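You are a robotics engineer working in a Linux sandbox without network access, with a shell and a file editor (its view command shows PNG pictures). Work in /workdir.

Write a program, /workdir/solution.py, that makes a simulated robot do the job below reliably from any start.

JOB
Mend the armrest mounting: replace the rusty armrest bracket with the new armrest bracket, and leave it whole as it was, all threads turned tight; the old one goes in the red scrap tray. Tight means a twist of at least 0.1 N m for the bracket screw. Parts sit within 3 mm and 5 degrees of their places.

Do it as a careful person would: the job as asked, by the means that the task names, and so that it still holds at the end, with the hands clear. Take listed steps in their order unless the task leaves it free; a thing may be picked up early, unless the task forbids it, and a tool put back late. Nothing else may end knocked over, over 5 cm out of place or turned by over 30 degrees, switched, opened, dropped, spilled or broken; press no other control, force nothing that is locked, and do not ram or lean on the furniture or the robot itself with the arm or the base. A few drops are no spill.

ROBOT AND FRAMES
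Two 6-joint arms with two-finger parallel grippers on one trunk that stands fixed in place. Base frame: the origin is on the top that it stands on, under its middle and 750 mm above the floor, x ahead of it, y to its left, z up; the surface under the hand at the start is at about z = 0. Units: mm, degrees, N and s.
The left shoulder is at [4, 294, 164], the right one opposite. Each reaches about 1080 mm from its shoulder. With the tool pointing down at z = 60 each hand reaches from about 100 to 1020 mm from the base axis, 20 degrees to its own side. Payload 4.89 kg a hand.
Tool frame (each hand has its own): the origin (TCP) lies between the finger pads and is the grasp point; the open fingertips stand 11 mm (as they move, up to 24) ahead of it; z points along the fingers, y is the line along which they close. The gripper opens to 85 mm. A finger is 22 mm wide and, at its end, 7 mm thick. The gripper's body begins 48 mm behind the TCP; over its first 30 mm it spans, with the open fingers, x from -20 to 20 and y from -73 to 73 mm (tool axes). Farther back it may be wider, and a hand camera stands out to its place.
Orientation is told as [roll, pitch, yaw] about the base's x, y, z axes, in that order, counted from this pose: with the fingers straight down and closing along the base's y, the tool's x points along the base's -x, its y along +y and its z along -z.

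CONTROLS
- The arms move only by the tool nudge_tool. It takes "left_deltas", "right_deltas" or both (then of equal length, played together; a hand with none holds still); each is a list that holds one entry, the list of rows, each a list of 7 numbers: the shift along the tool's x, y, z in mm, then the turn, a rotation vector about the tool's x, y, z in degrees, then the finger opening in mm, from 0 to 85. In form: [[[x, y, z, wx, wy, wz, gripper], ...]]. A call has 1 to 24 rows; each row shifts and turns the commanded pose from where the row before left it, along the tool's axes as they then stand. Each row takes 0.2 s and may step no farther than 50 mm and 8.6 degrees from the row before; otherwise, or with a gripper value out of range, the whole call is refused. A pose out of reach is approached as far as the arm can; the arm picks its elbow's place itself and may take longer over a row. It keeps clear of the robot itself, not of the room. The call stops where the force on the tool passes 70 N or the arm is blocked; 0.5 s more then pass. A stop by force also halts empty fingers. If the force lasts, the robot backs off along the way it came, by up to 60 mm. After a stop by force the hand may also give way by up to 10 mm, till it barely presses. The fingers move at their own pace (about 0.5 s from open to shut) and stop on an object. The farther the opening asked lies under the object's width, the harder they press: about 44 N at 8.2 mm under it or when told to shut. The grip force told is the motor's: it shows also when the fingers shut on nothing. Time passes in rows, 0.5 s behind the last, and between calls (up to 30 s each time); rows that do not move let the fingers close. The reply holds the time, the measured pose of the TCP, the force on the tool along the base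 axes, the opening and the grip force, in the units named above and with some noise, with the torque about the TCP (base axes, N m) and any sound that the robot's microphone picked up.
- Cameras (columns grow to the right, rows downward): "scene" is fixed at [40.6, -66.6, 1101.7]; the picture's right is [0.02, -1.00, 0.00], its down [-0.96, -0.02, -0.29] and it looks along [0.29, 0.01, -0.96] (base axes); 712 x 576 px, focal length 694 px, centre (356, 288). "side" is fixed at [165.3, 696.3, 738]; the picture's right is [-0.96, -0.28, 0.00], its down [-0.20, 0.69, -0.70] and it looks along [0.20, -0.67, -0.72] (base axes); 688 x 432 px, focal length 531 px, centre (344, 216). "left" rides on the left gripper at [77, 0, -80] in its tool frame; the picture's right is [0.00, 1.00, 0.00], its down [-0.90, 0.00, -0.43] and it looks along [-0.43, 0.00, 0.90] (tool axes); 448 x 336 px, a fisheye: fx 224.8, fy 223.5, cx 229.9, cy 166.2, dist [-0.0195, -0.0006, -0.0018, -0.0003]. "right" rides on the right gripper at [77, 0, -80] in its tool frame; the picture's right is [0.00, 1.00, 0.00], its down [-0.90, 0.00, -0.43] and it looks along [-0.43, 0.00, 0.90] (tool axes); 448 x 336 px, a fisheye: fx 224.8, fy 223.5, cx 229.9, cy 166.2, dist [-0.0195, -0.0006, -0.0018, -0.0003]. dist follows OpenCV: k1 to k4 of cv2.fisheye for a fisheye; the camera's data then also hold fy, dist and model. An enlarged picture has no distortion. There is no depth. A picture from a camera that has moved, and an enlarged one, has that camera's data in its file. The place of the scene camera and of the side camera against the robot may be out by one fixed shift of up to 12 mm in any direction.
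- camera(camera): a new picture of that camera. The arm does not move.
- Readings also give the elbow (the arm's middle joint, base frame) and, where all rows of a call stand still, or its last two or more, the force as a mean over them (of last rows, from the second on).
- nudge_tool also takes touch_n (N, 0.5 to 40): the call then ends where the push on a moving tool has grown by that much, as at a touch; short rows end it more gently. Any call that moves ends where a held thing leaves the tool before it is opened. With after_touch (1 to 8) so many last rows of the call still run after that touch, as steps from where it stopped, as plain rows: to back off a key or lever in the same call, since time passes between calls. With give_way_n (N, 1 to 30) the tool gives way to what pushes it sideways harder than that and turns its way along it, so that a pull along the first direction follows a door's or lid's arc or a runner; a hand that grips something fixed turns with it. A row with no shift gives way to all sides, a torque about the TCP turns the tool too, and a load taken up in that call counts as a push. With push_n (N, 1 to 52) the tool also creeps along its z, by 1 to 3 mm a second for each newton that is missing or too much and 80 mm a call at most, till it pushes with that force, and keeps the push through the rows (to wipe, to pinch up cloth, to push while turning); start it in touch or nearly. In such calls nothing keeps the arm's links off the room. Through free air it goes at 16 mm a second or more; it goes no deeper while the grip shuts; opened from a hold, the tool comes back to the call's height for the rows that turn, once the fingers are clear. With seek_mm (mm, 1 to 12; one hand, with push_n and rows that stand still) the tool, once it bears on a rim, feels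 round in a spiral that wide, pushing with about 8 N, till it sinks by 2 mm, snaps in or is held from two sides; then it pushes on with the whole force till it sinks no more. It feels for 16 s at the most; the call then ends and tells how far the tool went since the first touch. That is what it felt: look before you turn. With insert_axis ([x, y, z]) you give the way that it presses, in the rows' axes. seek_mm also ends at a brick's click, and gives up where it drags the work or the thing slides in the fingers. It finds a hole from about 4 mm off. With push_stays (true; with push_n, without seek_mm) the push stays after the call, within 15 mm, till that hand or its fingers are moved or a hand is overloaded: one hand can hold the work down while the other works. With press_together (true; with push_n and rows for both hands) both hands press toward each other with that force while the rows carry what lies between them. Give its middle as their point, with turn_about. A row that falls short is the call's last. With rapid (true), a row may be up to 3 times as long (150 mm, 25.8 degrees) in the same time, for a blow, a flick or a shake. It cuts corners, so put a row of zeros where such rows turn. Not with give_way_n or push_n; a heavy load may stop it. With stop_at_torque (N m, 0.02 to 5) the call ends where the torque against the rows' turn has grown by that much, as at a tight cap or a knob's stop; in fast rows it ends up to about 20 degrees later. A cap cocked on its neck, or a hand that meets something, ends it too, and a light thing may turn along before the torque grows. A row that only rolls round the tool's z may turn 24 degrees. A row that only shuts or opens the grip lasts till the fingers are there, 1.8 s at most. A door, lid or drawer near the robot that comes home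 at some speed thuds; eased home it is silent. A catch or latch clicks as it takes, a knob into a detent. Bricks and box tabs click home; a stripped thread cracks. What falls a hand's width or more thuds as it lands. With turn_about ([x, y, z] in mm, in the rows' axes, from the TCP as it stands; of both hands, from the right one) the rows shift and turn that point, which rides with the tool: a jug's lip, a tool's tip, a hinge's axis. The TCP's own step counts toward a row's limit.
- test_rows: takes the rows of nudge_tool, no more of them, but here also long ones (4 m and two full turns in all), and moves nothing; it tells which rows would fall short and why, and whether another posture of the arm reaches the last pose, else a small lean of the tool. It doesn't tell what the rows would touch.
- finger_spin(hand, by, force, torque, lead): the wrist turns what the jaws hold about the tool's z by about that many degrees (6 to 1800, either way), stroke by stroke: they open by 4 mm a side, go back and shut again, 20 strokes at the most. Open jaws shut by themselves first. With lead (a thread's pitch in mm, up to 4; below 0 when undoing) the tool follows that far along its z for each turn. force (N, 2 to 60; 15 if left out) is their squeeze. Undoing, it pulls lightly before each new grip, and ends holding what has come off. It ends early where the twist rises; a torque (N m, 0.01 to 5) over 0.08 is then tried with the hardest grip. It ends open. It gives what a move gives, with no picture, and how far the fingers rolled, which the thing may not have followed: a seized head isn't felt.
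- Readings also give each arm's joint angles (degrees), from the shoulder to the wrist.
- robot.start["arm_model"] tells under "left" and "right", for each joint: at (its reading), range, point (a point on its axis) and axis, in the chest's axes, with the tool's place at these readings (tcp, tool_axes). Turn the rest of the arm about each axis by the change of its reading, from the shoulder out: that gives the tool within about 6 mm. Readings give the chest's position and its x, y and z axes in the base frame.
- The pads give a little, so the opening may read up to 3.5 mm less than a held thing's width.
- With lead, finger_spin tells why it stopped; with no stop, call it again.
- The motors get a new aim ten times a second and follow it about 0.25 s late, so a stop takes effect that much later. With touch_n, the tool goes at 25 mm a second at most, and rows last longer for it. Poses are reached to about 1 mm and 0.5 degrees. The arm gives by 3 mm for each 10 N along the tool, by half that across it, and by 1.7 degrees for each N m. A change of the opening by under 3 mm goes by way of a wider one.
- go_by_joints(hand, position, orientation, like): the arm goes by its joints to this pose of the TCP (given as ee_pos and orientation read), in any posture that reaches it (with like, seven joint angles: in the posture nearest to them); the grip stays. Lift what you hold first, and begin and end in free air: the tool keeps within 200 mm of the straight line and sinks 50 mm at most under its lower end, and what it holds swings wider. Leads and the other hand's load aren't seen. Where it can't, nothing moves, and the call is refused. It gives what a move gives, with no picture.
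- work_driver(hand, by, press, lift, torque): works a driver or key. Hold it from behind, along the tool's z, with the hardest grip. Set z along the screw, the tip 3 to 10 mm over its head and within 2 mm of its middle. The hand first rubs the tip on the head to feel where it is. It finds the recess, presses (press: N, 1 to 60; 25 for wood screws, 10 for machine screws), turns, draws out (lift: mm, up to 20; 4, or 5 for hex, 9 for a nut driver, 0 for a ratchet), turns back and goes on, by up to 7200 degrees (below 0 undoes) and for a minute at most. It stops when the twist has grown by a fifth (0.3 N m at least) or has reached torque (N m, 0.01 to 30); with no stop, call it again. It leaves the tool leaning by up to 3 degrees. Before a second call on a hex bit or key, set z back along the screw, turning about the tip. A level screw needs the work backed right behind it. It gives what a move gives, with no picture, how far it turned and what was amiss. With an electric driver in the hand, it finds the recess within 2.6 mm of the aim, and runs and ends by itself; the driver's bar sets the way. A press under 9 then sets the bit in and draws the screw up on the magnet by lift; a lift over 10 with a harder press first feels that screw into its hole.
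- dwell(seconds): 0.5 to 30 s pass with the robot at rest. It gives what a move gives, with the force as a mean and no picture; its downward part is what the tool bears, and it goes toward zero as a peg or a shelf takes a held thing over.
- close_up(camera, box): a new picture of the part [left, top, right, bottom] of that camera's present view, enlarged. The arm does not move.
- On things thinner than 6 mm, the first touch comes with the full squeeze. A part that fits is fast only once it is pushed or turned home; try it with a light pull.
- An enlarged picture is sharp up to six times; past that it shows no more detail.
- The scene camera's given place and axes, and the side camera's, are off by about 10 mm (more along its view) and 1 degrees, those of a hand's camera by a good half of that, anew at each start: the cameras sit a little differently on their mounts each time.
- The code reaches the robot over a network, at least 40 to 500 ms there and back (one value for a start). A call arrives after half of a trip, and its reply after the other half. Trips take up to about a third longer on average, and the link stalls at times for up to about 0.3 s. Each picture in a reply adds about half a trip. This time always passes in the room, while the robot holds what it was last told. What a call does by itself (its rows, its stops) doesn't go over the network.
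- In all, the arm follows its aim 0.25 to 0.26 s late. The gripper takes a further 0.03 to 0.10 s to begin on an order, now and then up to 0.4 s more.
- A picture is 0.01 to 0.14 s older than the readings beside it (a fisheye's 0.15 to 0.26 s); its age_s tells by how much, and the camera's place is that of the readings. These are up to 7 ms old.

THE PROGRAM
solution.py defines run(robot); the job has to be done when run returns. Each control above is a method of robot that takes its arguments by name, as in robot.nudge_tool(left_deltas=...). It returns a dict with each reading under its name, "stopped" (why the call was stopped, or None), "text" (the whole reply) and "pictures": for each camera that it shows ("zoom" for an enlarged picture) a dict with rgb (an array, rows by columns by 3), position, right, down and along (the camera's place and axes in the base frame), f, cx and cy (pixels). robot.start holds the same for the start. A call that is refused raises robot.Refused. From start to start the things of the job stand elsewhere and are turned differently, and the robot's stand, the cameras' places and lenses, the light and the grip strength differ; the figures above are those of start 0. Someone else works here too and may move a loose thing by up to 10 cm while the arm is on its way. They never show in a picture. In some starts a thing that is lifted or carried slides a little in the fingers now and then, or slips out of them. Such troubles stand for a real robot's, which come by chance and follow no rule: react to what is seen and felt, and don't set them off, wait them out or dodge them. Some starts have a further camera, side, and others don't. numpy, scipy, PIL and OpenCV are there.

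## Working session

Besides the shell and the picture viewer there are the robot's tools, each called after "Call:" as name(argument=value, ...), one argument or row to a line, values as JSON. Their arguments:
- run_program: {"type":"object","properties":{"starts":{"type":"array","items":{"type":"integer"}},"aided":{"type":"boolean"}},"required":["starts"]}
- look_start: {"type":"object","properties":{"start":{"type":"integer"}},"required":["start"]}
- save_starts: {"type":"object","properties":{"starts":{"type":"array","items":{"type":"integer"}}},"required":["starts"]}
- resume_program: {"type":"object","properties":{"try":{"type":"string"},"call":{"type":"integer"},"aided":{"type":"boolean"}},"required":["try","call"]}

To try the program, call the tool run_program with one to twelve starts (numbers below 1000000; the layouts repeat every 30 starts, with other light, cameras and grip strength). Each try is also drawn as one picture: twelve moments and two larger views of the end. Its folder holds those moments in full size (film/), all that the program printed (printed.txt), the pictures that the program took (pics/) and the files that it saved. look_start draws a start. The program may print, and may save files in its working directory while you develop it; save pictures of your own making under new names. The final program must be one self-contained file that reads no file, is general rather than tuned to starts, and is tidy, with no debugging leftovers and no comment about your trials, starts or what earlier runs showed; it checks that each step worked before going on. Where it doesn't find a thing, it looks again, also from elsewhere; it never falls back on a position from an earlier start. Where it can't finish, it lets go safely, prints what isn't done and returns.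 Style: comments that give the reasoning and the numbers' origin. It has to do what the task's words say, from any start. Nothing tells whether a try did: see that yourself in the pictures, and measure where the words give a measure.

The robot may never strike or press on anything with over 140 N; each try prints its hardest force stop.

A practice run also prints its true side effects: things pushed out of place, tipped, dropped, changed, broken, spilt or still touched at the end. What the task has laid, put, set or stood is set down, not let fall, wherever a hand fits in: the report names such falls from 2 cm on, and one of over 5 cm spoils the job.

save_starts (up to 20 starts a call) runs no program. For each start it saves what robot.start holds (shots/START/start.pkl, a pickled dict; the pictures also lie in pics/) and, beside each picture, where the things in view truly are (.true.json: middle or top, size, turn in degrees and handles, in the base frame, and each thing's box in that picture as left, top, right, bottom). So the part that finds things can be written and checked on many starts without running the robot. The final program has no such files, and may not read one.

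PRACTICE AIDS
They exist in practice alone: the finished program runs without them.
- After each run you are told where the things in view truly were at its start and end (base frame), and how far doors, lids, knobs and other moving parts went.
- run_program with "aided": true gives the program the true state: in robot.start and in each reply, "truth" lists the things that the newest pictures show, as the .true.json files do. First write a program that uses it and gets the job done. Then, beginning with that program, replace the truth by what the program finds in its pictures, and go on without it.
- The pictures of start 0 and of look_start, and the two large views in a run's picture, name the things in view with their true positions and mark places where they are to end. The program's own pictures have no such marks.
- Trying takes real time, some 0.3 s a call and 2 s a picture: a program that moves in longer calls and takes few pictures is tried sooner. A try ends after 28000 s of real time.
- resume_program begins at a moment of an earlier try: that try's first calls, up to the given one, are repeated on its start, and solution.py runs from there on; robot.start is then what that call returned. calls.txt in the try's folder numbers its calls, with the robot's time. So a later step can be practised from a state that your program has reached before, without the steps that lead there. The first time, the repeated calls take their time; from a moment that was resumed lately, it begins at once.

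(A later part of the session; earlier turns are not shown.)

```bash
cd /workdir; cat src/c_eye.py src/d_arm.py
```

```text
# -------------------------------------------------------------------- seeing

def told_pose(data):
    """A camera's pose as its picture's data tell it."""
    pose = shift(*data['position'])
    pose[:3, :3] = Rotation.from_matrix(np.column_stack([data['right'], data['down'], data['along']])).as_matrix()
    return pose


def hue(rgb):
    """The logarithms of red/green and of blue/green; the 4 keeps the grain of dark pixels down."""
    return np.log((rgb[..., ::2] + 4) / (rgb[..., 1:2] + 4))


class Picture:
    """An enlarged (hence pinhole) picture of the hand's camera."""

    def __init__(self, data, tool, gap, mount, cast):
        self.rgb = cv2.GaussianBlur(np.asarray(data['rgb'], np.float32), (0, 0), 0.7)
        self.focal, self.cast = data['f'], cast
        self.centre = np.array([data['cx'], data['cy']]) - 0.5  # from pixel corners to pixel middles
        self.told = told_pose(data)
        self.screens = [(tool, solid) for solid in gripper_solids(gap)]
        self.remount(mount)

    def remount(self, mount):
        """Corrects the camera's told place by the step `mount`."""
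        self.pose = self.told @ step(mount)
        self.eye = self.pose[:3, 3]
        return self

    def behind(self, shape, pose):
        """Notes that this thing hides what lies behind it."""
        self.screens = self.screens + [(pose, solid) for solid in shape.solids]
        return self

    def pixels(self, points):
        local = (points - self.eye) @ self.pose[:3, :3]
        return local[..., :2] / np.maximum(local[..., 2:], 1.0) * self.focal + self.centre

    def sight(self, pixel):
        return self.pose[:3, :3] @ unit(np.r_[pixel - self.centre, self.focal])

    def colours(self, pixels, rgb=None):
        """The colours at a 2-D array of pixels; NaN outside the picture."""
        pixels = np.clip(pixels, -9, 9999).astype(np.float32)
        return cv2.remap(self.rgb if rgb is None else rgb, pixels[..., 0], pixels[..., 1],
                         cv2.INTER_LINEAR, borderValue=(np.nan,) * 3)

    def sees(self, points):
        """Which points are in the frame and not behind the gripper or a noted thing."""
        pixels = self.pixels(points)
        seen = np.all((pixels > 3) & (pixels < np.array(self.rgb.shape[1::-1]) - 4), axis=-1)
        for pose, solid in self.screens:
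            seen &= ~solid.hides(apply(inv(pose), points), apply(inv(pose), self.eye))
        return seen

    def likeness(self, rgb, colour):
        """1 inside a colour's ranges, fading to 0 within 10 % outside. What is overexposed may be of any colour."""
        ratios, (low, high) = hue(rgb) - self.cast, np.log(colour).T
        return np.clip(1 + np.minimum(ratios - low, high - ratios).min(axis=-1) / 0.1, 0.7 * (rgb[..., 1] > 245), 1)

    def tint(self, points, colour):
        """How well the picture shows this colour at these points, 0 to 1; NaN if none is seen."""
        points = points[self.sees(points)]
        if not len(points):
            return np.nan
        return float(np.mean(self.likeness(self.colours(self.pixels(points)[None]), colour)))

    def brass(self, blur):
        """A map of how little red and blue the picture shows beside its green, blurred by so many pixels.

        Brass reads 0.3 to 0.7, the block 0.15, the table under 0.1 even in the shade, grey and rust 0 or less.
        """
        index = -np.sum(hue(cv2.GaussianBlur(self.rgb, (0, 0), blur / 2)) - self.cast, axis=-1)
        return cv2.GaussianBlur(np.clip(index, 0.05, 0.35).astype(np.float32), (0, 0), blur)

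    def specks(self, size, count):
        """The lines of sight to the spots, about `size` pixels across, that are more brassy than most round them."""
        inner = self.brass(size / 4)
        rows, columns = np.indices(inner.shape)
        pixels = np.dstack([columns, rows])
        ring = [self.colours(pixels + offset[:2], inner) for offset in circle(1.1 * size, corners=12)]
        score = np.nan_to_num(inner - np.sort(ring, axis=0)[-3])
        for _ in range(count):
            pixel = pixels.reshape(-1, 2)[np.argmax(score)]
            if score.max() > 0.03:
                yield self.sight(pixel)
            score[norm(pixels - pixel, axis=-1) < 1.2 * size] = 0


class Edges:
    """Where a picture shows the edges of a shape that stands at about `pose`.

    Each visible edge point looks across its edge, `reach` mm to either side, for
    the most marked change of colour; a near change is preferred to a far one.
    """

    def __init__(self, picture, shape, pose, reach):
        self.picture, self.tolerance = picture, shape.tolerance
        index = shape.visible(apply(inv(pose), picture.eye))
        index = index[picture.sees(apply(pose, shape.points[index]))]
        self.points, self.weight = shape.points[index], shape.weights[index]
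        world = apply(pose, self.points)
        pixels = picture.pixels(world)
        self.scale = norm(world - picture.eye, axis=1) / picture.focal  # mm a pixel
        along = unit(picture.pixels(apply(pose, self.points + 0.1 * shape.tangents[index])) - pixels)
        self.across = along @ [[0, 1], [-1, 0]]
        self.found, self.clear = pixels, np.zeros(len(index))
        if not len(index):
            return
        span = max(2.5, reach / np.median(self.scale))
        offsets = np.arange(-np.ceil(2 * span) - 2, np.ceil(2 * span) + 3) / 2
        line = pixels[:, None] + offsets[:, None] * self.across[:, None]
        profile = sum(picture.colours(line + side * along[:, None]) for side in (-1.5, 0, 1.5)) / 3
        # Sensor noise grows with the root of the brightness, so the root evens it out.
        change = np.nan_to_num(norm(np.sqrt(profile[:, 2:]) - np.sqrt(profile[:, :-2]), axis=-1))
        before, here, after = change[:, :-2], change[:, 1:-1], change[:, 2:]
        offsets = offsets[2:-2]
        marked = here / (here + 0.35) * ((here >= before) & (here > after))
        best = np.arange(len(index)), np.argmax(marked * np.exp(-(offsets / span) ** 2), axis=1)
        bend = np.minimum(before[best] + after[best] - 2 * here[best], -1e-6)
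        offset = offsets[best[1]] + np.clip((before[best] - after[best]) / bend / 4, -0.25, 0.25)
        self.found = pixels + offset[:, None] * self.across
        self.clear = np.clip(marked[best] / 0.2 - 0.6, 0, 1)  # grain alone stays under 0.12

    def misses(self, pose):
        """By how many mm the model's edges miss those found."""
        pixels = self.picture.pixels(apply(pose, self.points))
        return np.sum((pixels - self.found) * self.across, axis=1) * self.scale

    def costs(self, pose, slack):
        """The misses, cut down so that a point that took a wrong edge hardly pulls."""
        misses = self.misses(pose) / slack
        return np.sign(misses) * np.sqrt(np.log1p(misses ** 2) * self.clear * self.weight)

    def agreement(self, pose):
        """The share of the model's visible edges that the picture bears out."""
        hits = np.abs(self.misses(pose)) < np.maximum(self.tolerance, self.scale)
        return np.sum(self.weight * self.clear * hits) / max(15.0, self.weight.sum())


def fit(shape, picture, guess, doubt, stages=(1, 1, 2, 3, 4)):
    """The pose near `guess` at which the shape best matches the picture, and how well (0 to 1).

    `doubt` says, in the shape's axes, how far each of the three shifts and three
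    turns may be off; 0 holds it fixed. In each of the `stages` the edges look less far.
    """
    doubt, amounts = np.array(doubt, float), np.zeros(6)
    for reach in shape.spacing / np.array(stages):
        edges = Edges(picture, shape, guess @ step(amounts * doubt), reach)
        amounts = least_squares(lambda trial: np.r_[trial, edges.costs(guess @ step(trial * doubt), reach / 3)],
                                amounts, max_nfev=12).x
    pose = guess @ step(amounts * doubt)
    return pose, edges.agreement(pose)


def search(shape, picture, guesses, radius, count, apart=False):
    """The `count` likeliest poses of a shape (if `apart`, each at another place), with scores from 0 to 1.

    Each of the guesses (which differ in turn or height) is tried at every level
    shift within `radius`. For this the picture is redrawn from straight above,
    once for each height at which the shape has edges or colours.
    """
    middle = guesses[0][:3, 3]
    pixel = norm(picture.eye - middle) / picture.focal
    cell = max(radius / 80, shape.spacing / 2, 1.3 * pixel)
    outline = np.vstack([shape.points] + [points for points, _ in shape.patches])
    extent = max(np.abs(apply(guess, outline) - middle)[:, :2].max() for guess in guesses)
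    span, border = int(radius / cell), int(extent / cell) + 2
    ticks = np.arange(-span - border, span + border + 1) * cell
    grid = np.stack(np.meshgrid(ticks, ticks, 0.0, indexing='ij'), axis=-1)[:, :, 0] + middle
    smooth = cv2.GaussianBlur(picture.rgb, (0, 0), 0.4 * cell / pixel)

    @cache
    def view(height):
        colours = picture.colours(picture.pixels(grid + [0, 0, height * cell]), smooth)
        return colours, *np.gradient(np.sqrt(colours), axis=(0, 1))

    @cache
    def evidence(height, kind):
        """A map of a colour (a pair of ranges), or of edges that run one way (an angle)."""
        colours, dx, dy = view(height)
        if isinstance(kind, tuple):
            return np.nan_to_num(picture.likeness(colours, kind)).astype(np.float32)
        c, s = float(np.cos(np.radians(kind))), float(np.sin(np.radians(kind)))
        change = np.nan_to_num(np.maximum(norm(c * dy - s * dx, axis=-1) - norm(c * dx + s * dy, axis=-1), 0))
        return cv2.GaussianBlur(change / (change + 0.2), (0, 0), 0.7)

    def mean(points, kinds, weights):
        total = np.zeros((2 * span + 1,) * 2, np.float32)
        cells = np.round((points - middle) / cell).astype(int) + [border, border, 0]
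        for (i, j, height), kind, weight in zip(cells, kinds, weights):
            total += weight * evidence(height, kind)[i:i + len(total), j:j + len(total)]
        return total / max(sum(weights), 1e-6)

    scores = []
    for guess in guesses:
        index = shape.visible(apply(inv(guess), picture.eye))
        index = index[::len(index) // 120 + 1]
        points, tangents = apply(guess, shape.points[index]), shape.tangents[index] @ guess[:3, :3].T
        sight = points - picture.eye
        tangents = tangents - sight * tangents[:, 2:] / sight[:, 2:]  # as they run on the map
        angles = np.round(np.degrees(np.arctan2(tangents[:, 1], tangents[:, 0])) / 15) % 12 * 15
        score = mean(points, angles, shape.weights[index])
        for points, colour in shape.patches:
            score *= 0.1 + 0.9 * mean(apply(guess, points), [colour] * len(points), [1] * len(points))
        scores.append(score)
    scores, results = np.array(scores), []
    for _ in range(count):
        k, i, j = np.unravel_index(np.argmax(scores), scores.shape)
        results.append((shift((i - span) * cell, (j - span) * cell) @ guesses[k], float(scores[k, i, j])))
        scores[slice(None) if apart else k, max(i - 6, 0):i + 7, max(j - 6, 0):j + 7] = 0
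    return results


def locate(shape, picture, guesses, radius, doubt, least=0.5):
    """The shape's pose near the guesses, or None unless its colours and `least` of its edges show there."""
    best = None
    for guess in guesses[:1] + [hit for hit, _ in search(shape, picture, guesses, radius, 12)]:
        pose, share = fit(shape, picture, guess, doubt)
        tints = [picture.tint(apply(pose, points), colour) for points, colour in shape.patches]
        if share > least and not any(tint < 0.4 for tint in tints):
            best, least = pose, share
        if least > 0.9:
            break
    return best


def match_brass(shape, pictures, guesses, radius):
    """The guess, shifted by up to `radius`, whose silhouettes cover most brass in the pictures, or None.

    Brass in a silhouette counts for it and anything else against it, so a pose can neither leave brass out nor
    take background in. The lines of sight to the best place in each picture then cross at the thing.
    """
    origin, covers, lines = guesses[0][:3, 3], [], []
    for picture in pictures:
        scale = picture.focal / norm(picture.eye - origin)
        brass = picture.brass(0.4 * scale)
        pixels = np.dstack(np.indices(brass.shape)[::-1])
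        near = norm(pixels - picture.pixels(origin), axis=-1) < radius * scale
        ground, peak = np.median(brass), max(0.25, brass[near].max(initial=0))
        brass = np.minimum((brass - ground) / (peak - ground + 1e-3), 1) - 0.45
        half = int(scale * norm(shape.points, axis=1).max())
        for guess in guesses:
            mask = np.zeros((2 * half + 1,) * 2, np.float32)
            for solid in shape.solids:
                corners = picture.pixels(apply(guess, solid.hull.points)) - picture.pixels(guess[:3, 3]) + half
                cv2.fillConvexPoly(mask, cv2.convexHull(corners.round().astype(np.int32)), 1.0)
            cover = np.where(near, cv2.filter2D(brass, -1, mask) / scale ** 2, -99)
            covers.append(cover.max())
            lines.append((picture.eye, picture.sight(pixels.reshape(-1, 2)[np.argmax(cover)])))
    covers = np.reshape(covers, (len(pictures), -1))
    clear = np.flatnonzero(covers.max(axis=1) > 0.5 * covers.max())  # in the others something hides it
    best = np.argmax(covers[clear].sum(axis=0))
    if len(clear) < 2 or covers.max() < 15:  # mm2; a screw gives 30 to 55
        return None
    place, miss = crossing([lines[k * len(guesses) + best] for k in clear])
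    return shift(*(place - guesses[best][:3, 3])) @ guesses[best] if miss < 2.5 else None


def calibrate(shape, pictures, poses, height):
    """The step that corrects the camera's told place, and the share of edges that bear it out.

    `poses` are where each picture alone puts the same unmoved thing. They differ
    only because the camera sits otherwise than told, and the right step makes
    them one, at the thing's known height.
    """
    doubt = np.array([8, 8, 8, 1, 1, 1, 20, 20, 0, 0.3, 0.3, 5.0])
    amounts, first = np.zeros(12), at_height(poses[0], height)
    edge_sets = [Edges(p, shape, pose, 1.0) for p, pose in zip(pictures, poses)]
    for slack in (10, 1, 0.3, 0.2, 0.2):

        def costs(trial):
            for picture in pictures:
                picture.remount((trial * doubt)[:6])
            pose = first @ step((trial * doubt)[6:])
            return np.concatenate([trial * min(1, 0.3 / slack)] + [e.costs(pose, slack) for e in edge_sets])

        amounts = least_squares(costs, amounts, max_nfev=30).x
        mount, pose = (amounts * doubt)[:6], first @ step((amounts * doubt)[6:])
        edge_sets = [Edges(p.remount(mount), shape, pose, min(3.0, 0.6 + slack)) for p in pictures]
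    return mount, pose, np.median([edges.agreement(pose) for edges in edge_sets])


# -------------------------------------------------------------------- moving

# From the arm's model: the wrist lies 242 mm behind the TCP, in a plane 134 mm beside
# the first axis. With the wrist under 200 mm from that axis the shoulder swings in under it.
WRIST, ARM_OFFSET, NEAREST = np.array([0, 0, -242.0]), 134.0, 200.0


def ceiling(distance):
    """How high the TCP gets with the wrist this far out: the shoulder's height, 790 mm of arm, a level link."""
    return 164 + np.sqrt(max(790 ** 2 - (distance - 110) ** 2, 0)) + WRIST[2]


class Arm:
    """One arm: its readings, and its moves as rows of nudge_tool."""

    def __init__(self, robot, side):
        self.robot, self.side = robot, side
        self.foot = np.array(robot.start['arm_model'][side]['point'][0][:2])  # the upright first axis
        self.sound = ''  # the last thing heard
        self.read(robot.start)
        self.aim = self.pose  # the commanded pose, from which rows count
        self.opening = min(85.0, self.gap)

    def read(self, reply):
        self.pose = shift(*reply[self.side + '_ee_pos'])
        self.pose[:3, :3] = Rotation.from_euler('xyz', reply[self.side + '_orientation'], degrees=True).as_matrix()
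        self.pose = self.pose @ DOWN
        self.gap = reply[self.side + '_finger_gap']
        self.force, self.torque = reply[self.side + '_wrist_force'], reply[self.side + '_ft_torque']
        self.roll = reply[self.side + '_joint angles'][6]
        self.sound = next((line for line in reply['text'].splitlines() if line.startswith('heard')), self.sound)

    def rows(self, poses):
        return [[*map(float, between(a, b)), float(self.opening)] for a, b in zip([self.aim] + poses, poses)]

    def nudge(self, poses, **options):
        """Plays one row to each pose. Tells whether a touch ended it; a stop not asked for is a Trouble."""
        try:
            reply = self.robot.nudge_tool(**{self.side + '_deltas': [self.rows(poses)]}, **options)
        except self.robot.Refused as refusal:
            raise Trouble(f'a move was refused: {refusal}') from None
        self.read(reply)
        stop = reply['stopped'] or ''
        touched = 'as much as was asked' in stop
        # The hand scatters by half a millimetre round its aim, so a small miss is believed only in part.
        miss = self.pose[:3, 3] - poses[-1][:3, 3]
        self.aim = shift(*(-0.65 * miss if norm(miss) < 1.5 and not stop else 0 * miss)) @ self.pose
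        if stop and not touched and 'seek_mm' not in options:
            raise Trouble(stop)
        return touched

    def move(self, *poses, pace=45.0, touch=None):
        """Goes through the poses in straight lines, `pace` mm a row. Tells whether it touched."""
        path = []
        for start, end in zip((self.aim,) + poses, poses):
            change = between(start, end)
            count = int(max(norm(change[:3]) / pace, norm(change[3:]) / 7.5)) + 1
            path += [start @ step(change * (k + 1) / count) for k in range(count)]
        if pace > 10:
            path.append(path[-1])  # time to come to rest
        for first in range(0, len(path), 24):
            if self.nudge(path[first:first + 24], **({'touch_n': touch} if touch else {})):
                return True
        # A long move may end up to 2 % of its length off, and a short one makes that up.
        if 5 < norm(between(self.pose, poses[-1])) < 20 and not touch:
            self.nudge([poses[-1]] * 2)
        if norm(between(self.pose, poses[-1])) > 8:
            raise Trouble('the hand has not got to where it was sent')
        return False

    def rise(self, by, pace=10.0):
        self.move(raised(self.aim, by), pace=pace)

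    def bring(self, point, goal, **options):
        """Shifts the hand, without turning it, so that a point of the tool frame comes to `goal`."""
        return self.move(shift(*(goal - apply(self.aim, point))) @ self.aim, **options)

    def fingers(self, opening):
        self.opening = opening
        self.nudge([self.aim])

    def polar(self, pose):
        """The wrist's distance and bearing from the first axis, and the last joint's angle."""
        out = apply(pose, WRIST)[:2] - self.foot
        slant = np.degrees(np.arcsin(ARM_OFFSET / max(norm(out), ARM_OFFSET)))
        return np.array([norm(out), bearing(out), wrap(heading(pose) - bearing(out) - slant)])

    def wrist_line(self, pose):
        """Points along the level housing, 39 mm in radius, that joins the forearm to the wrist."""
        across = apply(turn(z=heading(pose) - self.polar(pose)[2]), [0, 1, 0])
        joint = apply(pose, WRIST) + 100 * unit(np.cross(across, pose[:3, 2]))
        return joint + np.outer(np.linspace(0, ARM_OFFSET + 20, 8), across)

    def route(self, goal, height):
        """Poses that lead to `goal`: up, round the arm's foot at that height or more, and down.

        The hand turns the way that keeps the last joint within its range.
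        """
        start, end = self.polar(self.aim), self.polar(goal)
        start[2] = self.roll + wrap(start[2] - self.roll)
        tilts = [turn(z=-heading(pose)) @ shift(*-pose[:3, 3]) @ pose for pose in (self.aim, goal)]
        top = max(self.aim[2, 3], goal[2, 3])
        count = int(max(abs(end[1] - start[1]) / 20, abs(end[2] - start[2]) / 60)) + 1
        poses = []
        for share in np.linspace(0, 1, count + 1):
            distance, angle, roll = start + share * (end - start)
            slant = np.degrees(np.arcsin(ARM_OFFSET / max(distance, ARM_OFFSET)))
            pose = turn(z=roll + angle + slant) @ tilts[0] @ step(share * between(*tilts))
            wrist = self.foot + apply(turn(z=angle), [distance, 0, 0])[:2]
            poses.append(shift(*(wrist - apply(pose, WRIST)[:2]), max(height, min(top, ceiling(distance)))) @ pose)
        return poses + [goal]

    def reaches(self, goal, height):
        """Whether the arm gets to `goal`, with its shoulder clear of what stands under the hand."""
        if self.polar(goal)[0] < NEAREST:
            return False
        try:
            reply = self.robot.test_rows(**{self.side + '_deltas': [self.rows(self.route(goal, height))]})
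        except self.robot.Refused:
            return False
        return 'every row is in reach' in reply['text']


class Camera:
    """A hand's camera."""

    def __init__(self, arm):
        self.arm, self.lens = arm, arm.robot.start['pictures'][arm.side]
        self.offset = inv(arm.pose) @ told_pose(self.lens)
        self.mount = np.zeros(6)
        # The darker pixels of the picture's lower third are the gripper. In neutral light its red/green is 1.04
        # and its blue/green 0.95, and brighter things take on four fifths of the cast that it shows.
        lower = self.lens['rgb'][-110:-15, 60:-60].reshape(-1, 3).astype(float)
        gripper = lower[np.argsort(lower.sum(axis=1))][len(lower) // 10:len(lower) * 4 // 9]
        self.cast = 0.8 * (hue(gripper.mean(axis=0)) - np.log([1.04, 0.95]))

    def pose(self):
        return self.arm.pose @ self.offset @ step(self.mount)

    def take(self, points, margin=0.0):
        """An enlarged picture of these points and `margin` mm round them."""
        lens = self.lens
        local = apply(inv(self.pose()), np.atleast_2d(points))
        angle = np.arctan2(norm(local[:, :2], axis=1), local[:, 2])[:, None]
        pixels = unit(local[:, :2]) * lens['f'] * angle * (1 + lens['dist'][0] * angle ** 2) + [lens['cx'], lens['cy']]
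        extra = lens['f'] * np.arctan(margin / norm(local, axis=1))[:, None]
        size = np.array(lens['rgb'].shape[1::-1]) - 1
        low, high = np.clip([(pixels - extra).min(axis=0), (pixels + extra).max(axis=0)], 0, size)
        # A box of 76 pixels is the sixfold enlargement; past 330 the picture's rim is drawn out.
        half = np.clip((high - low) / 2, 38, [170, 165])
        middle = np.clip((low + high) / 2, half, size - half)
        corners = [int(c) for c in np.r_[middle - half, middle + half]]
        reply = self.arm.robot.close_up(camera=self.arm.side, box=corners)
        return Picture(reply['pictures']['zoom'], self.arm.pose, self.arm.gap, self.mount, self.cast)

    def vantage(self, point, distance, yaw=0.0, slant=20.0, pitch=0.0):
        """The hand pose from which the point is seen `slant` degrees from the hand's axis.

        25 degrees is the picture's middle; the fingertips begin at about 33.
        """
        sight = apply(turn(y=-slant), [0, 0, distance])
        return level(point, yaw) @ turn(y=-pitch) @ DOWN @ shift(*-(self.offset[:3, 3] + sight))
```

```bash
cd /workdir; cat src/e_handler.py
```

```text
# ------------------------------------------------- finding, taking, setting down

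class Thing:
    """A thing of the job and its last known pose.

    rests: the heights and tilts at which it may lie. yaws: its headings that look different.
    """

    def __init__(self, name, shape, rests, yaws=(-180, 180)):
        self.name, self.shape, self.yaws = name, shape, yaws
        self.rests = [shift(z=rest) if np.isscalar(rest) else rest for rest in rests]
        self.pose = None

    def guesses(self, place):
        """Every way in which it may lie at a place, so finely turned that its ends are within 3 mm."""
        reach = norm(self.shape.points[:, :2], axis=1).max()
        return [level([*place, 0], yaw) @ rest for rest in self.rests
                for yaw in np.arange(*self.yaws, min(6, np.degrees(6 / reach)))]

    def lookouts(self):
        """The places over which to look for it: its last one, then ever farther off."""
        if self.pose is None:
            return LOOKOUTS
        last = self.pose[:2, 3]
        return [last] + sorted(LOOKOUTS, key=lambda place: norm(last - place))


# Places over which the camera looks round: the arm's half of the table, then its rim.
LOOKOUTS = ((330, 180), (330, -30), (285, 450), (460, 100), (200, 100), (460, 400), (460, -150), (250, -200))
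# Where a load feels for its seat, round the place that was seen. The holes leave about 1.2 mm of play.
FEELERS = 1.5 * np.array([(0, 0, 0), (1, 0, 0), (-1, 0, 0), (0, 1, 0), (0, -1, 0), (2, 0, 0), (-2, 0, 0)])
SCREW_PLAY = 8  # how much wider than a screw the fingers open; in the block it has close neighbours


class Handler:
    """The left arm with its camera."""

    def __init__(self, robot):
        self.arm = Arm(robot, 'left')
        self.camera = Camera(self.arm)
        self.load = None  # the thing in the fingers,
        self.grip = None  # its pose in the tool frame,
        self.width = 0.0  # and its width between them
        self.attempt = 0  # how often the present step has failed

    def screens(self):
        """Shapes and poses of things that hide parts of others."""
        return []

    def reaches(self, goal):
        return self.arm.reaches(goal, self.height())

    def height(self):
        """The TCP's height at which hand and load pass 12 mm over the highest part of the work."""
        depth = apply(self.grip, self.load.shape.points)[:, 2].max() if self.load else 0
        return MOUNT_Z + SOCKET_TOP + 12 + max(depth + 12, 28)

    def go(self, goal):
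        if norm(goal[:2, 3] - self.arm.aim[:2, 3]) < 25 and norm(between(self.arm.aim, goal)[3:]) < 15:
            self.arm.move(goal, pace=20)
        else:
            self.arm.move(*self.arm.route(goal, self.height()), pace=30 if self.load else 45)

    def reachable(self, goals):
        """The first of these hand poses that the arm gets to."""
        for goal in goals:
            if self.reaches(goal):
                return goal
        raise Trouble('it is out of reach')

    def look(self, points, margin):
        picture = self.camera.take(points, margin)
        for shape, pose in self.screens():
            picture.behind(shape, pose)
        return picture.behind(self.load.shape, self.arm.pose @ self.grip) if self.load else picture

    def free_view(self):
        """The slant of the middle of the view, between the picture's edge and the fingertips or their load."""
        return -6.0 if self.load else 8.0

    def wide_looks(self, places, radius=330):
        """Wide pictures from high over these places, or from as near as the arm gets."""
        for place in places:
            # Hand and load stay 300 mm up, over the drivers and the leaflet.
            over = self.camera.vantage([*place, 0], max(505, self.height() + 270), slant=self.free_view())
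            for side in ((0, 0), (60, 0), (0, 60), (120, 0), (0, 120), (180, 0), (-60, 180)):
                if self.reaches(shift(*side) @ over):
                    self.go(shift(*side) @ over)
                    yield self.look([*place, 0], radius)
                    break

    def sight(self, thing, picture):
        """The pose of a thing in the wide picture just taken, or None.

        The leaflet shows look-alikes, so a find counts only if most of it is in view and an enlarged
        picture bears it out.
        """
        depth = picture.eye[2] - thing.rests[0][2, 3]
        middle = picture.eye[:2] + [depth * np.tan(np.radians(self.free_view())), 0]
        found = []
        for pose, _ in search(thing.shape, picture, thing.guesses(middle), 0.6 * depth, 4, apart=True):
            found += search(thing.shape, picture, thing.guesses(pose[:2, 3]), 25, 1)
        for guess, score in sorted(found, key=lambda hit: -hit[1])[:3]:
            if score > 0.3 and np.mean(picture.sees(apply(guess, thing.shape.points))) > 0.75:
                pose = self.measure(thing, guess, 0.6)
                if pose is not None:
                    return pose
        return None

    def whereabouts(self, thing):
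        """Poses at which to look for a thing: its last one, then what wide looks show, ever farther off."""
        if thing.pose is not None:
            yield thing.pose
        for picture in self.wide_looks(thing.lookouts()):
            pose = self.sight(thing, picture)
            if pose is not None:
                yield pose

    def measure(self, thing, guess, least=0.5):
        """The thing's pose from an enlarged picture, or None if it is not within 16 mm of `guess`."""
        picture = self.look(apply(guess, thing.shape.points), 16)
        # A thing's known height tells its distance better than its size does, but only to a calibrated camera.
        loose = len(thing.rests) > 1
        doubt = [3, 3, 3 * loose if self.camera.mount.any() else 8, 3 * loose, 3 * loose, 3]
        return locate(thing.shape, picture, [guess @ turn(z=yaw) for yaw in (0, -2, 2, -4, 4, -6, 6)], 16, doubt, least)

    def find(self, thing, vantage):
        """Measures where a thing is now, from the hand pose that `vantage` gives for it."""
        for guess in self.whereabouts(thing):
            try:
                goal = vantage(guess)
            except Trouble:
                continue
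            self.go(goal)
            pose = self.measure(thing, guess)
            if pose is not None:
                thing.pose = pose
                return pose
        raise Unfinished(f'the {thing.name} was not found within reach')

    def survey(self, thing, distance=200.0):
        """Finds a thing from straight above."""
        def vantage(pose):
            return self.reachable(self.camera.vantage(pose[:3, 3], distance, 0, slant) for slant in (18, 5, -8))
        return self.find(thing, vantage)

    def pick(self, thing, grasps, width, hover):
        """Finds a thing, grips it by the first of `grasps` (in its frame) within reach, and lifts it."""
        def grasp(pose):
            return self.reachable(pose @ candidate for candidate in grasps)

        self.arm.opening = width + 20
        pose = self.find(thing, lambda guess: raised(grasp(guess), hover))
        self.seize(thing, grasp(pose), width)

    def seize(self, thing, grasp, width, opening=0.0):
        """Comes to a grasp along the fingers, feeling its way, and shuts them."""
        arm = self.arm
        stages = (30, 5, 12), (10, 5, 12), (0, 3, 8)  # how far off, mm a row, N
        if any(arm.move(grasp @ shift(z=-off), pace=pace, touch=force) for off, pace, force in stages):
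            if between(arm.pose, grasp)[2] > 2:
                raise Trouble(f'the fingers met something on the way to the {thing.name}')
            arm.rise(0.8)  # fingertips that scrape as they shut would cock what they take
        arm.fingers(opening)
        if not max(width - 4, opening + 1) < arm.gap < width + 7:
            raise Trouble(f'the fingers shut to {arm.gap:.0f} mm, not on the {thing.name}')
        # The fingers bring the thing into their middle and square to their pads.
        grip = inv(arm.pose) @ thing.pose
        self.load, self.grip, self.width = thing, shift(y=-grip[1, 3]) @ grip, max(width, arm.gap)

    def lift(self, by):
        """Draws the load straight up, at first gently, in case it is still fast."""
        if self.arm.move(raised(self.arm.aim, 15), pace=3, touch=25):
            raise Trouble(f'the {self.load.name} does not come free')
        self.arm.rise(by - 15, pace=15)

    def check_hold(self):
        """Notes it if the load has slipped out. Tells whether something is held."""
        if self.load and self.arm.gap < max(self.width - 5, self.arm.opening + 1):
            thing, fallen, self.load = self.load, self.arm.pose @ self.grip, None
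            if norm(fallen[:2, 3] - thing.pose[:2, 3]) > 20:  # else it is back where it came from
                thing.pose = level([*fallen[:2, 3], 0], heading(fallen)) @ thing.rests[0]
        return self.load is not None

    def inspect(self):
        """Measures how the load sits in the fingers."""
        name, tool = self.load.name, self.arm.pose
        if not self.check_hold():
            raise Trouble(f'the {name} has slipped out')
        pose = self.see_load(tool @ self.grip, tool @ shift(z=fingertip(self.width) - 4))
        if pose is None:
            raise Trouble(f'the {name} does not show in the fingers as it should')
        self.grip = inv(tool) @ pose

    def see_load(self, last, pads):
        """The load's pose. From its last one it can only have slid or swung between the pads."""
        swings = range(-44 if self.load.shape in (RUSTY, NEW) else -12, 17, 2)  # a bracket's plate may droop far
        guesses = [pads @ shift(z=slide) @ turn(y=swing) @ inv(pads) @ last
                   for slide in (0, 4, -4, 8, -8, 12) for swing in sorted(swings, key=abs)]
        picture = self.camera.take(apply(last, self.load.shape.points), 14)
        pose = locate(self.load.shape, picture, guesses, 12, [3] * 6)
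        if pose is None:
            return None
        # Seen along its length, one edge may have taken the next for its own: finer fits from nearby swings undo that.
        return max((fit(self.load.shape, picture, pads @ turn(y=swing) @ inv(pads) @ pose, [3] * 6, (2, 3, 4, 4))
                    for swing in (0, -1.5, 1.5, -3, 3)), key=lambda result: result[1])[0]

    def set_down(self, goal, entry, slack, point=(0, 0, 0), force=4.0):
        """Lowers the load to the pose `goal` by touch and lets go.

        entry: how far over the goal it can first meet something. slack: by how much it may stop short.
        point: the point of the load whose place matters most.
        """
        arm = self.arm
        self.go(raised(goal, entry + 12) @ inv(self.grip))
        self.inspect()
        arm.move(raised(goal, entry + 6) @ inv(self.grip), pace=5)
        held, place, short = apply(self.grip, point), apply(goal, point), entry
        for aside in FEELERS:
            short = self.lower(held, place + aside, short, slack, force)
            if short < slack:
                return self.release(goal)
            arm.rise(2.5, pace=3)
        raise Trouble(f'the {self.load.name} stopped {short:.1f} mm short of its place')

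    def lower(self, held, place, entry, slack, force):
        """Lowers a point of the tool frame toward a place till it touches; tells how far over it that is.

        The hand strays in a long move, so it goes in short ones till the load is well past `entry`.
        """
        height = entry + 3
        self.arm.bring(held, place + height * UP, pace=3)
        while height > -slack:
            fall = 7 if height > entry - 15 else 20
            height -= fall
            if self.arm.bring(held, place + height * UP, pace=fall / 5.9, touch=force):
                return apply(self.arm.pose, held)[2] - place[2]
        raise Trouble(f'the {self.load.name} met nothing where it was to go')

    def play(self):
        """How much wider than their load the fingers open."""
        return SCREW_PLAY if self.width < 20 else 14

    def release(self, pose):
        """Lets go of the load, which lies at `pose`, and rises till the fingertips are clear of it."""
        top = apply(pose, self.load.shape.points)[:, 2].max()
        self.load.pose, self.load = pose, None
        self.arm.fingers(self.width + self.play())
        self.arm.move(at_height(self.arm.aim, top + 55), pace=12)

    def persist(self, action, *arguments, tries=9):
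        """Does a step, and begins it again after a trouble."""
        for self.attempt in range(tries):
            try:
                return action(*arguments)
            except Trouble as trouble:
                print('trouble:', trouble)
                last = trouble
                self.back_off()
        raise Unfinished(last)

    def back_off(self):
        try:
            if self.check_hold():
                self.arm.rise(30)
            else:
                self.arm.fingers(max(self.arm.gap, self.width + self.play()))
                self.arm.move(self.arm.aim @ shift(z=-60), pace=10)
        except Trouble:
            self.check_hold()
```

```bash
cd /workdir; sed -n 1,300p src/f_job.py
```

```text
# ----------------------------------------------------------------------- the job

def leaning(grasp, leans=(0, 10, 15, 20, 25)):
    """A grasp, then the same with the hand leant about its closing line, as near the arm's foot it must be."""
    return [grasp @ turn(y=angle) for angle in leans]


def tilts(*angles):
    """No tilt, and tilts by each of these angles to all sides, about 8 degrees apart."""
    return [np.eye(4)] + [turn(*apply(turn(z=side), [angle, 0, 0])) for angle in angles
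                          for side in np.linspace(0, 360, 4 * round(angle / 5 + 0.5), endpoint=False)]


def stray_grasps(pose):
    """Hand poses that take a screw at this pose, the handiest first, each with its opening and the width that it holds.

    The first for a lying screw takes its head by the pads' corner, so that the shank sticks out, away from the camera.
    The first for one that stands on its head leans, so that leaning the other way lays it on its side.
    """
    head, middle, shank = apply(pose, [(0, 0, -2.5), (0, 0, -SCREW_LENGTH / 2), (0, 0, 3 - SCREW_LENGTH)])
    yaws = (0, -90, 90, -30, 30, -60, 60)
    # The hand's lean and its shift along the pads; the pads' lower corner stays over the ground.
    leans = [(0, 0), (0, -6), (0, 6), (25, -6), (-25, 6), (0, -9), (0, 9), (40, -7.5), (-40, 7.5), (55, -8.5)]
    if lean(pose) < 40:
        holds = [(head, yaw) for yaw in yaws]
    elif lean(pose) > 140:
        holds, leans = [(shank, yaw) for yaw in yaws], [(-30, 0)] + leans
    else:
        along, leans = bearing(shank - head), leans[1::-1] + leans[2:]
        holds = [(head, along), (head, along + 180)] + [(middle, yaw) for yaw in (along + 90, along - 90, *yaws)]
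    for (angle, aside), (point, yaw) in product(leans, holds):
        grasp = level(point, yaw) @ turn(y=angle) @ shift(aside, 0, fingertip(11) - 4) @ DOWN
        x, y, z = apply(inv(grasp) @ pose, SCREW.points).T
        inside = (abs(x) < 11) & (z < fingertip(11))
        width = 11 if np.mean(inside[SCREW.owner == 0]) > 0.2 else 6  # the head's, or the shank's
        if abs(wrap(yaw)) < 96 and grasp[0, 2] > -0.45:  # camera and wrist stay back from the leaflet ahead
            yield grasp @ shift(y=(y[inside].min() + y[inside].max()) / 2), np.ptp(y[inside]) + 9, width


# Grasps, as hand poses in the thing's frame. The fingertips stop 2 to 3 mm over what lies under them.
# A bracket hangs by its socket, far from its middle, so 30 mm of the pads hold it against swinging.
COVER_GRASPS = leaning(shift(z=28) @ DOWN, (0,))
BRACKET_GRASPS = leaning(level([0, SOCKET_Y, 16], 90) @ DOWN, (0, -10, -15, -20, -25))
DRIVER_GRASPS = leaning(shift(z=-19) @ DOWN)
SCREW_GRASP = shift(z=18.6) @ DOWN
SCREW_SQUEEZE = 5.0  # the opening asked for on a head of 11 mm: about 30 N
SCREW_TIP = (0, 0, -SCREW_LENGTH)
# How a stray screw may rest: on its tip, on its head, or on the rims of both.
ATTITUDES = [np.eye(4), turn(x=180)] + [turn(z=yaw) @ turn(y=-75) for yaw in range(0, 360, 10)]
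# What it may rest on: the table, the tray, the block, the bracket on its rest, the seat, the plate, the cover.
FLOORS = np.array([0, TRAY_FLOOR, BLOCK_HEIGHT, REST_Z, SEAT_Z, MOUNT_Z, SEAT_Z + COVER_HEIGHT])
RUN_IN = 75.0  # so far the hand comes along its fingers, which leads in under the bracket's socket
# As far as the gripper's body can lean over the seat. A hole takes the 12 degrees that a lying screw then still leans.
STAND_UP = turn(y=63) @ DOWN
COVER_PARK, SPARE_PLACE = shift(40, -110, -PLATE), shift(20, -195)  # free places on the seat, in the mount's frame
MEETING = level([420, 40, 449], 45)  # the driver's pose when the right hand comes to its bar
RIGHT_PARK = level([480, -480, 400]) @ DOWN
LOOSE = HEAD_HEIGHT + THREAD  # the head's top over the plate, when the screw is not turned in
PARKED = SCREW_LENGTH - BLOCK_BORE  # the head's top over the block
TIGHT = 0.17  # N m: the 0.1 asked for, and a margin for the noise of two readings
RECESS = 2.0  # how deep the bit sits in a head


class Job(Handler):

    def __init__(self, robot):
        super().__init__(robot)
        self.helper = Arm(robot, 'right')
        self.helper_camera = Camera(self.helper)
        lying = [raised(LYING, z) for z in (SEAT_Z, 0)]
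        self.mount = Thing('armrest mounting', COVERED, [MOUNT_Z])
        self.cover = Thing('cover', COVER, [SEAT_Z, MOUNT_Z + 8, 0], (-90, 90))
        self.rusty = Thing('rusty bracket', RUSTY, [MOUNT_Z] + lying)
        self.new = Thing('new bracket', NEW, [REST_Z] + lying)
        self.block = Thing('screw block', BLOCK, [BLOCK_HEIGHT], (-180, 0))
        self.tray = Thing('red tray', TRAY, [TRAY_Z], (-90, 90))
        self.driver = Thing('electric driver', DRIVER, [DRIVER_Z], (-45, 45))
        self.stand = Thing("driver's stand", STAND, [STAND_Z], (-90, 90))
        self.screws = [Thing('screw', SCREW, [SEAT_Z]) for _ in SCREW_HOLES]
        # For each screw that stands in a hole: the thing with the hole, and the head's pose in its frame.
        self.homes = {screw: (self.mount, shift(x, 0, HEAD_HEIGHT)) for screw, x in zip(self.screws, SCREW_HOLES)}
        self.fumbles = []  # the grasps at a stray screw that have just failed
        self.way = None  # whether the driver's bar was last seen set to drive in

    def screens(self):
        screens = [(SCREW, base.pose @ head) for base, head in self.homes.values() if base.pose is not None]
        return screens + ([(BARE, self.mount.pose)] if self.mount.shape in (RUSTY, NEW) else [])

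    def reaches(self, goal):
        """Also keeps the wrist, which feels no touch, 45 mm over the new bracket and from both drivers in their stand."""
        line = self.arm.wrist_line(goal)
        if line[0, 2] < REST_Z + SOCKET_TOP + 45:
            return False
        if self.driver.pose is not None:
            outside = np.abs(apply(inv(self.driver.pose), line) - [40, 0, -113]) - [61, 21, 113]
            if norm(np.maximum(outside, 0), axis=1).min() < 45:
                return False
        return super().reaches(goal)

    def steps(self):
        """The steps in their order: what each does, its method and that method's arguments."""
        yield 'the things found', self.get_bearings
        yield 'the cover taken off', self.cover_off
        for k, screw in enumerate(self.screws):
            yield f'screw {k + 1} undone', self.drive, screw, False
        yield 'the driver put back', self.return_driver
        for k, screw in enumerate(self.screws):
            yield f'screw {k + 1} taken out', self.move_screw, screw, self.block, shift(BLOCK_HOLES[k]), PARKED
        yield 'the rusty bracket in the tray', self.scrap_rusty
        yield 'the new bracket on the pins', self.fit_new
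        for k, screw in reversed(list(enumerate(self.screws))):
            yield f'screw {k + 1} put in', self.move_screw, screw, self.mount, shift(SCREW_HOLES[k]), LOOSE
        for k, screw in enumerate(self.screws):
            yield f'screw {k + 1} driven tight', self.drive, screw, True
        yield 'the driver put back', self.return_driver
        yield 'the cover put on', self.cover_on

    def give_up(self):
        """Sets down what is still held, by touch, and takes the hand clear."""
        try:
            if self.check_hold() and self.load is self.driver:
                self.persist(self.return_driver, tries=2)
        except Unfinished:
            pass
        try:
            if self.check_hold():
                x, y = (self.mount.pose @ SPARE_PLACE)[:2, 3]
                self.go(level([x, y, self.height()]) @ DOWN)
                self.arm.move(at_height(self.arm.aim, SEAT_Z + 20), pace=5, touch=6)
                self.release(self.arm.pose @ self.grip)
            self.arm.move(at_height(self.arm.aim, max(300, self.arm.aim[2, 3])))
        except Trouble as trouble:
            print('the hand could not be taken clear:', trouble)

    # ------------------------------------------------------------ looking round

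    def get_bearings(self):
        self.arm.opening = 60
        self.arm.move(at_height(self.arm.aim, 420))
        self.helper.move(at_height(self.helper.aim, RIGHT_PARK[2, 3]), RIGHT_PARK)
        if not self.camera.mount.any():
            self.calibrate()
        # Everything is found before anything is undone, and while the hand is empty and its view free.
        things = self.mount, self.new, self.tray, self.driver
        for picture in self.wide_looks(LOOKOUTS):
            for thing in things:
                if thing.pose is None:
                    thing.pose = self.sight(thing, picture)
            if all(thing.pose is not None for thing in things):
                return
        raise Trouble('not seen: ' + ', '.join(thing.name for thing in things if thing.pose is None))

    def calibrate(self):
        """Learns how the camera sits on the hand, from looks at the block from several sides."""
        middle = self.survey(self.block, 250)[:3, 3]
        views = []
        # Yaw, pitch, distance and side step. The side steps lead away from the leaflet behind the block.
        for yaw, pitch, distance, side in ((0, 0, 190, 0), (-80, 0, 210, -45), (-80, -20, 240, 0), (0, 20, 230, 50),
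                                           (80, 0, 210, 45), (80, -20, 300, 0), (0, 0, 330, 0)):
            goal = self.camera.vantage(middle, distance, yaw, 25, pitch) @ shift(y=side)
            if self.arm.reaches(goal, 0):
                self.arm.move(*self.arm.route(goal, 0))
                picture = self.camera.take(middle, 78)
                pose = locate(BLOCK, picture, [self.block.pose @ turn(z=a) for a in range(-6, 7, 2)], 28,
                              [3, 3, 10, 0, 0, 3])
                views += [(picture, pose)] if pose is not None else []
        if len(views) < 5:
            raise Trouble('too few looks showed the screw block')
        mount, self.block.pose, share = calibrate(BLOCK, *zip(*views), BLOCK_HEIGHT)
        if share < 0.6:
            raise Trouble('the looks at the screw block do not agree')
        self.camera.mount = mount

    # ---------------------------------------------------------------- the cover

    def beside(self, seat, offset):
        """A vantage for find(): the load is held at this offset from its seat, and leaves the view free."""
        return lambda pose: pose @ shift(*offset) @ seat @ inv(self.grip)

    def cover_off(self):
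        if self.cover.pose is None:
            self.cover.pose = self.survey(self.mount)
        if not self.load:
            self.pick(self.cover, COVER_GRASPS, 32, 40)
            self.lift(30)
        self.set_down(self.mount.pose @ COVER_PARK, 0, 8)
        self.mount.shape = RUSTY

    def cover_on(self):
        arm = self.arm
        if not self.load:
            self.pick(self.cover, COVER_GRASPS, 32, 40)
            self.lift(30)
        mount = self.find(self.mount, self.beside(np.eye(4), (60, -65, 70)))
        self.inspect()  # here, over the dark seat: over the bracket, its edges would pass for the cover's
        self.go(raised(mount, PIN_TOP + 12) @ inv(self.grip))
        arm.move(raised(mount, PIN_TOP + 6) @ inv(self.grip), pace=5)
        # The cover fits its pins closely, and is fast once it has snapped onto them.
        arm.sound = ''
        self.lower(self.grip[:3, 3], mount[:3, 3], PIN_TOP, 4, 4)
        if 'snap' not in arm.sound:
            arm.nudge([arm.aim] * 4, push_n=15, seek_mm=3)
        if not self.check_hold() or (arm.pose @ self.grip)[2, 3] > mount[2, 3] + 5:
            raise Trouble('the cover has not gone onto its pins')
        self.release(mount)
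        if 'snap' not in arm.sound:
            self.press(raised(mount, COVER_HEIGHT))
        miss = between(mount, self.survey(self.cover, 180))
        if norm(miss[:3]) > 3 or norm(miss[3:]) > 3 or 'snap' not in arm.sound:
            raise Trouble('the cover has not snapped into its place')

    def press(self, top):
        """Presses on a place with the shut fingers."""
        arm = self.arm
        arm.fingers(0)
        arm.move(raised(top, fingertip(0) + 10) @ DOWN, pace=10)
        arm.move(raised(top, fingertip(0) - 4) @ DOWN, pace=3, touch=5)
        arm.nudge([arm.aim] * 8, push_n=30)
        arm.rise(40)
        arm.fingers(60)

    # ------------------------------------------------------------- the brackets

    def scrap_rusty(self):
        if not self.load:
            if self.rusty.pose is None:
                self.rusty.pose = self.mount.pose
            self.pick(self.rusty, BRACKET_GRASPS, 48, 45)
            self.lift(35)
        self.mount.shape = BARE

        def side(tray):
            """The turn that puts the socket, and so the hand, on the side away from the driver."""
            return 180 * ((inv(tray) @ self.driver.pose)[1, 3] > 0)

        def vantage(tray):
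            # The bracket leaves the view free straight under the camera.
            goal = self.camera.vantage(tray[:3, 3], 270, heading(tray) + 90 + side(tray), 0)
            return self.reachable(shift(out) @ goal for out in (0, 50, 100, 150))

        tray = self.find(self.tray, vantage)
        self.inspect()
        # Held level, the bracket keeps the wrist over the driver's top. Near the arm's foot the hand has to lean out.
        seats = [tray @ turn(y=tilt) @ turn(z=side(tray)) @ shift(y=-25) for tilt in (0, 4, 8, 12, 16)]
        seats = [raised(seat, TRAY_FLOOR - apply(seat, RUSTY.points)[:, 2].min()) for seat in seats]
        goal = shift(8) @ self.reachable(shift(-8) @ seat @ inv(self.grip) for seat in seats)
        self.set_down(goal @ self.grip, TRAY_Z, 8)
        self.arm.rise(150, pace=45)
        inside = between(self.survey(self.tray, 340), self.survey(self.rusty, 340))
        if abs(inside[0]) > 30 or abs(inside[1]) > 50:
            raise Trouble('the rusty bracket is not in the tray')

    def fit_new(self):
        if not self.load:
            self.pick(self.new, BRACKET_GRASPS, 48, 45)
            self.lift(35)
        mount = self.find(self.mount, self.beside(np.eye(4), (0, 50, 45)))
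        self.set_down(mount, PIN_TOP + PLATE, 4, force=6)
        miss = between(mount, self.survey(self.new))
        if norm(miss[:3]) > 2.5 or norm(miss[3:]) > 3:
            raise Trouble('the new bracket is not in its place')
        self.mount.shape, self.mount.pose = NEW, at_height(level(self.new.pose[:3, 3], heading(self.new.pose)), MOUNT_Z)

    # --------------------------------------------------------------- the screws

    def over_hole(self, base, hole):
        """Brings the fingers over a hole, and gives the hole's pose as seen from there."""
        def vantage(pose):
            # The fingers hide what lies ahead of them, so they stand past the thing's middle.
            x, y, z = (pose @ hole)[:3, 3]
            return level([max(x, pose[0, 3] + 30), y, z + 65]) @ DOWN
        return level((self.find(base, vantage) @ hole)[:3, 3])

    def stands(self, hole, height):
        """Whether a screw stands in this hole, upright or leaning, with its head at this height."""
        pivot = raised(hole, -3)
        guesses = [pivot @ tilt @ shift(z=height + 3) for tilt in tilts(7, 13, 19)]
        pose = locate(SCREW, self.camera.take(guesses[0][:3, 3], 14), guesses, 5, [1, 1, 0, 3, 3, 0], 0.66)
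        return pose is not None and norm(apply(pose, [0, 0, -height - 3]) - pivot[:3, 3]) < 2.5

    def see_load(self, last, pads):
        if self.load.shape is not SCREW:
            return super().see_load(last, pads)
        # A screw is too small for its size to tell its distance, so its depth in the fingers is kept.
        # Its tip is seen to about 1.5 mm, no better than the grip tells it, so only a clear change counts.
        picture, head = self.camera.take(apply(last, SCREW.points), 6), shift(z=-HEAD_HEIGHT / 2)
        near, share = fit(SCREW, picture, last, [1, 1, 0, 1.5, 1.5, 0])
        pose = near if share > 0.55 else None
        if share < 0.72:
            guesses = [last @ head @ tilt @ inv(head) for tilt in tilts(8, 16, 24, 32, 40)]
            other = locate(SCREW, picture, guesses, 6, [1, 1, 0, 4, 4, 0], max(0.6, share + 0.12))
            pose = pose if other is None else other
        if pose is None:
            return None
        moved = norm(apply(pose - last, SCREW_TIP)) > 2 or lean(inv(last) @ pose) > 7
        return pose if moved else last

    def at_home(self, screw):
```

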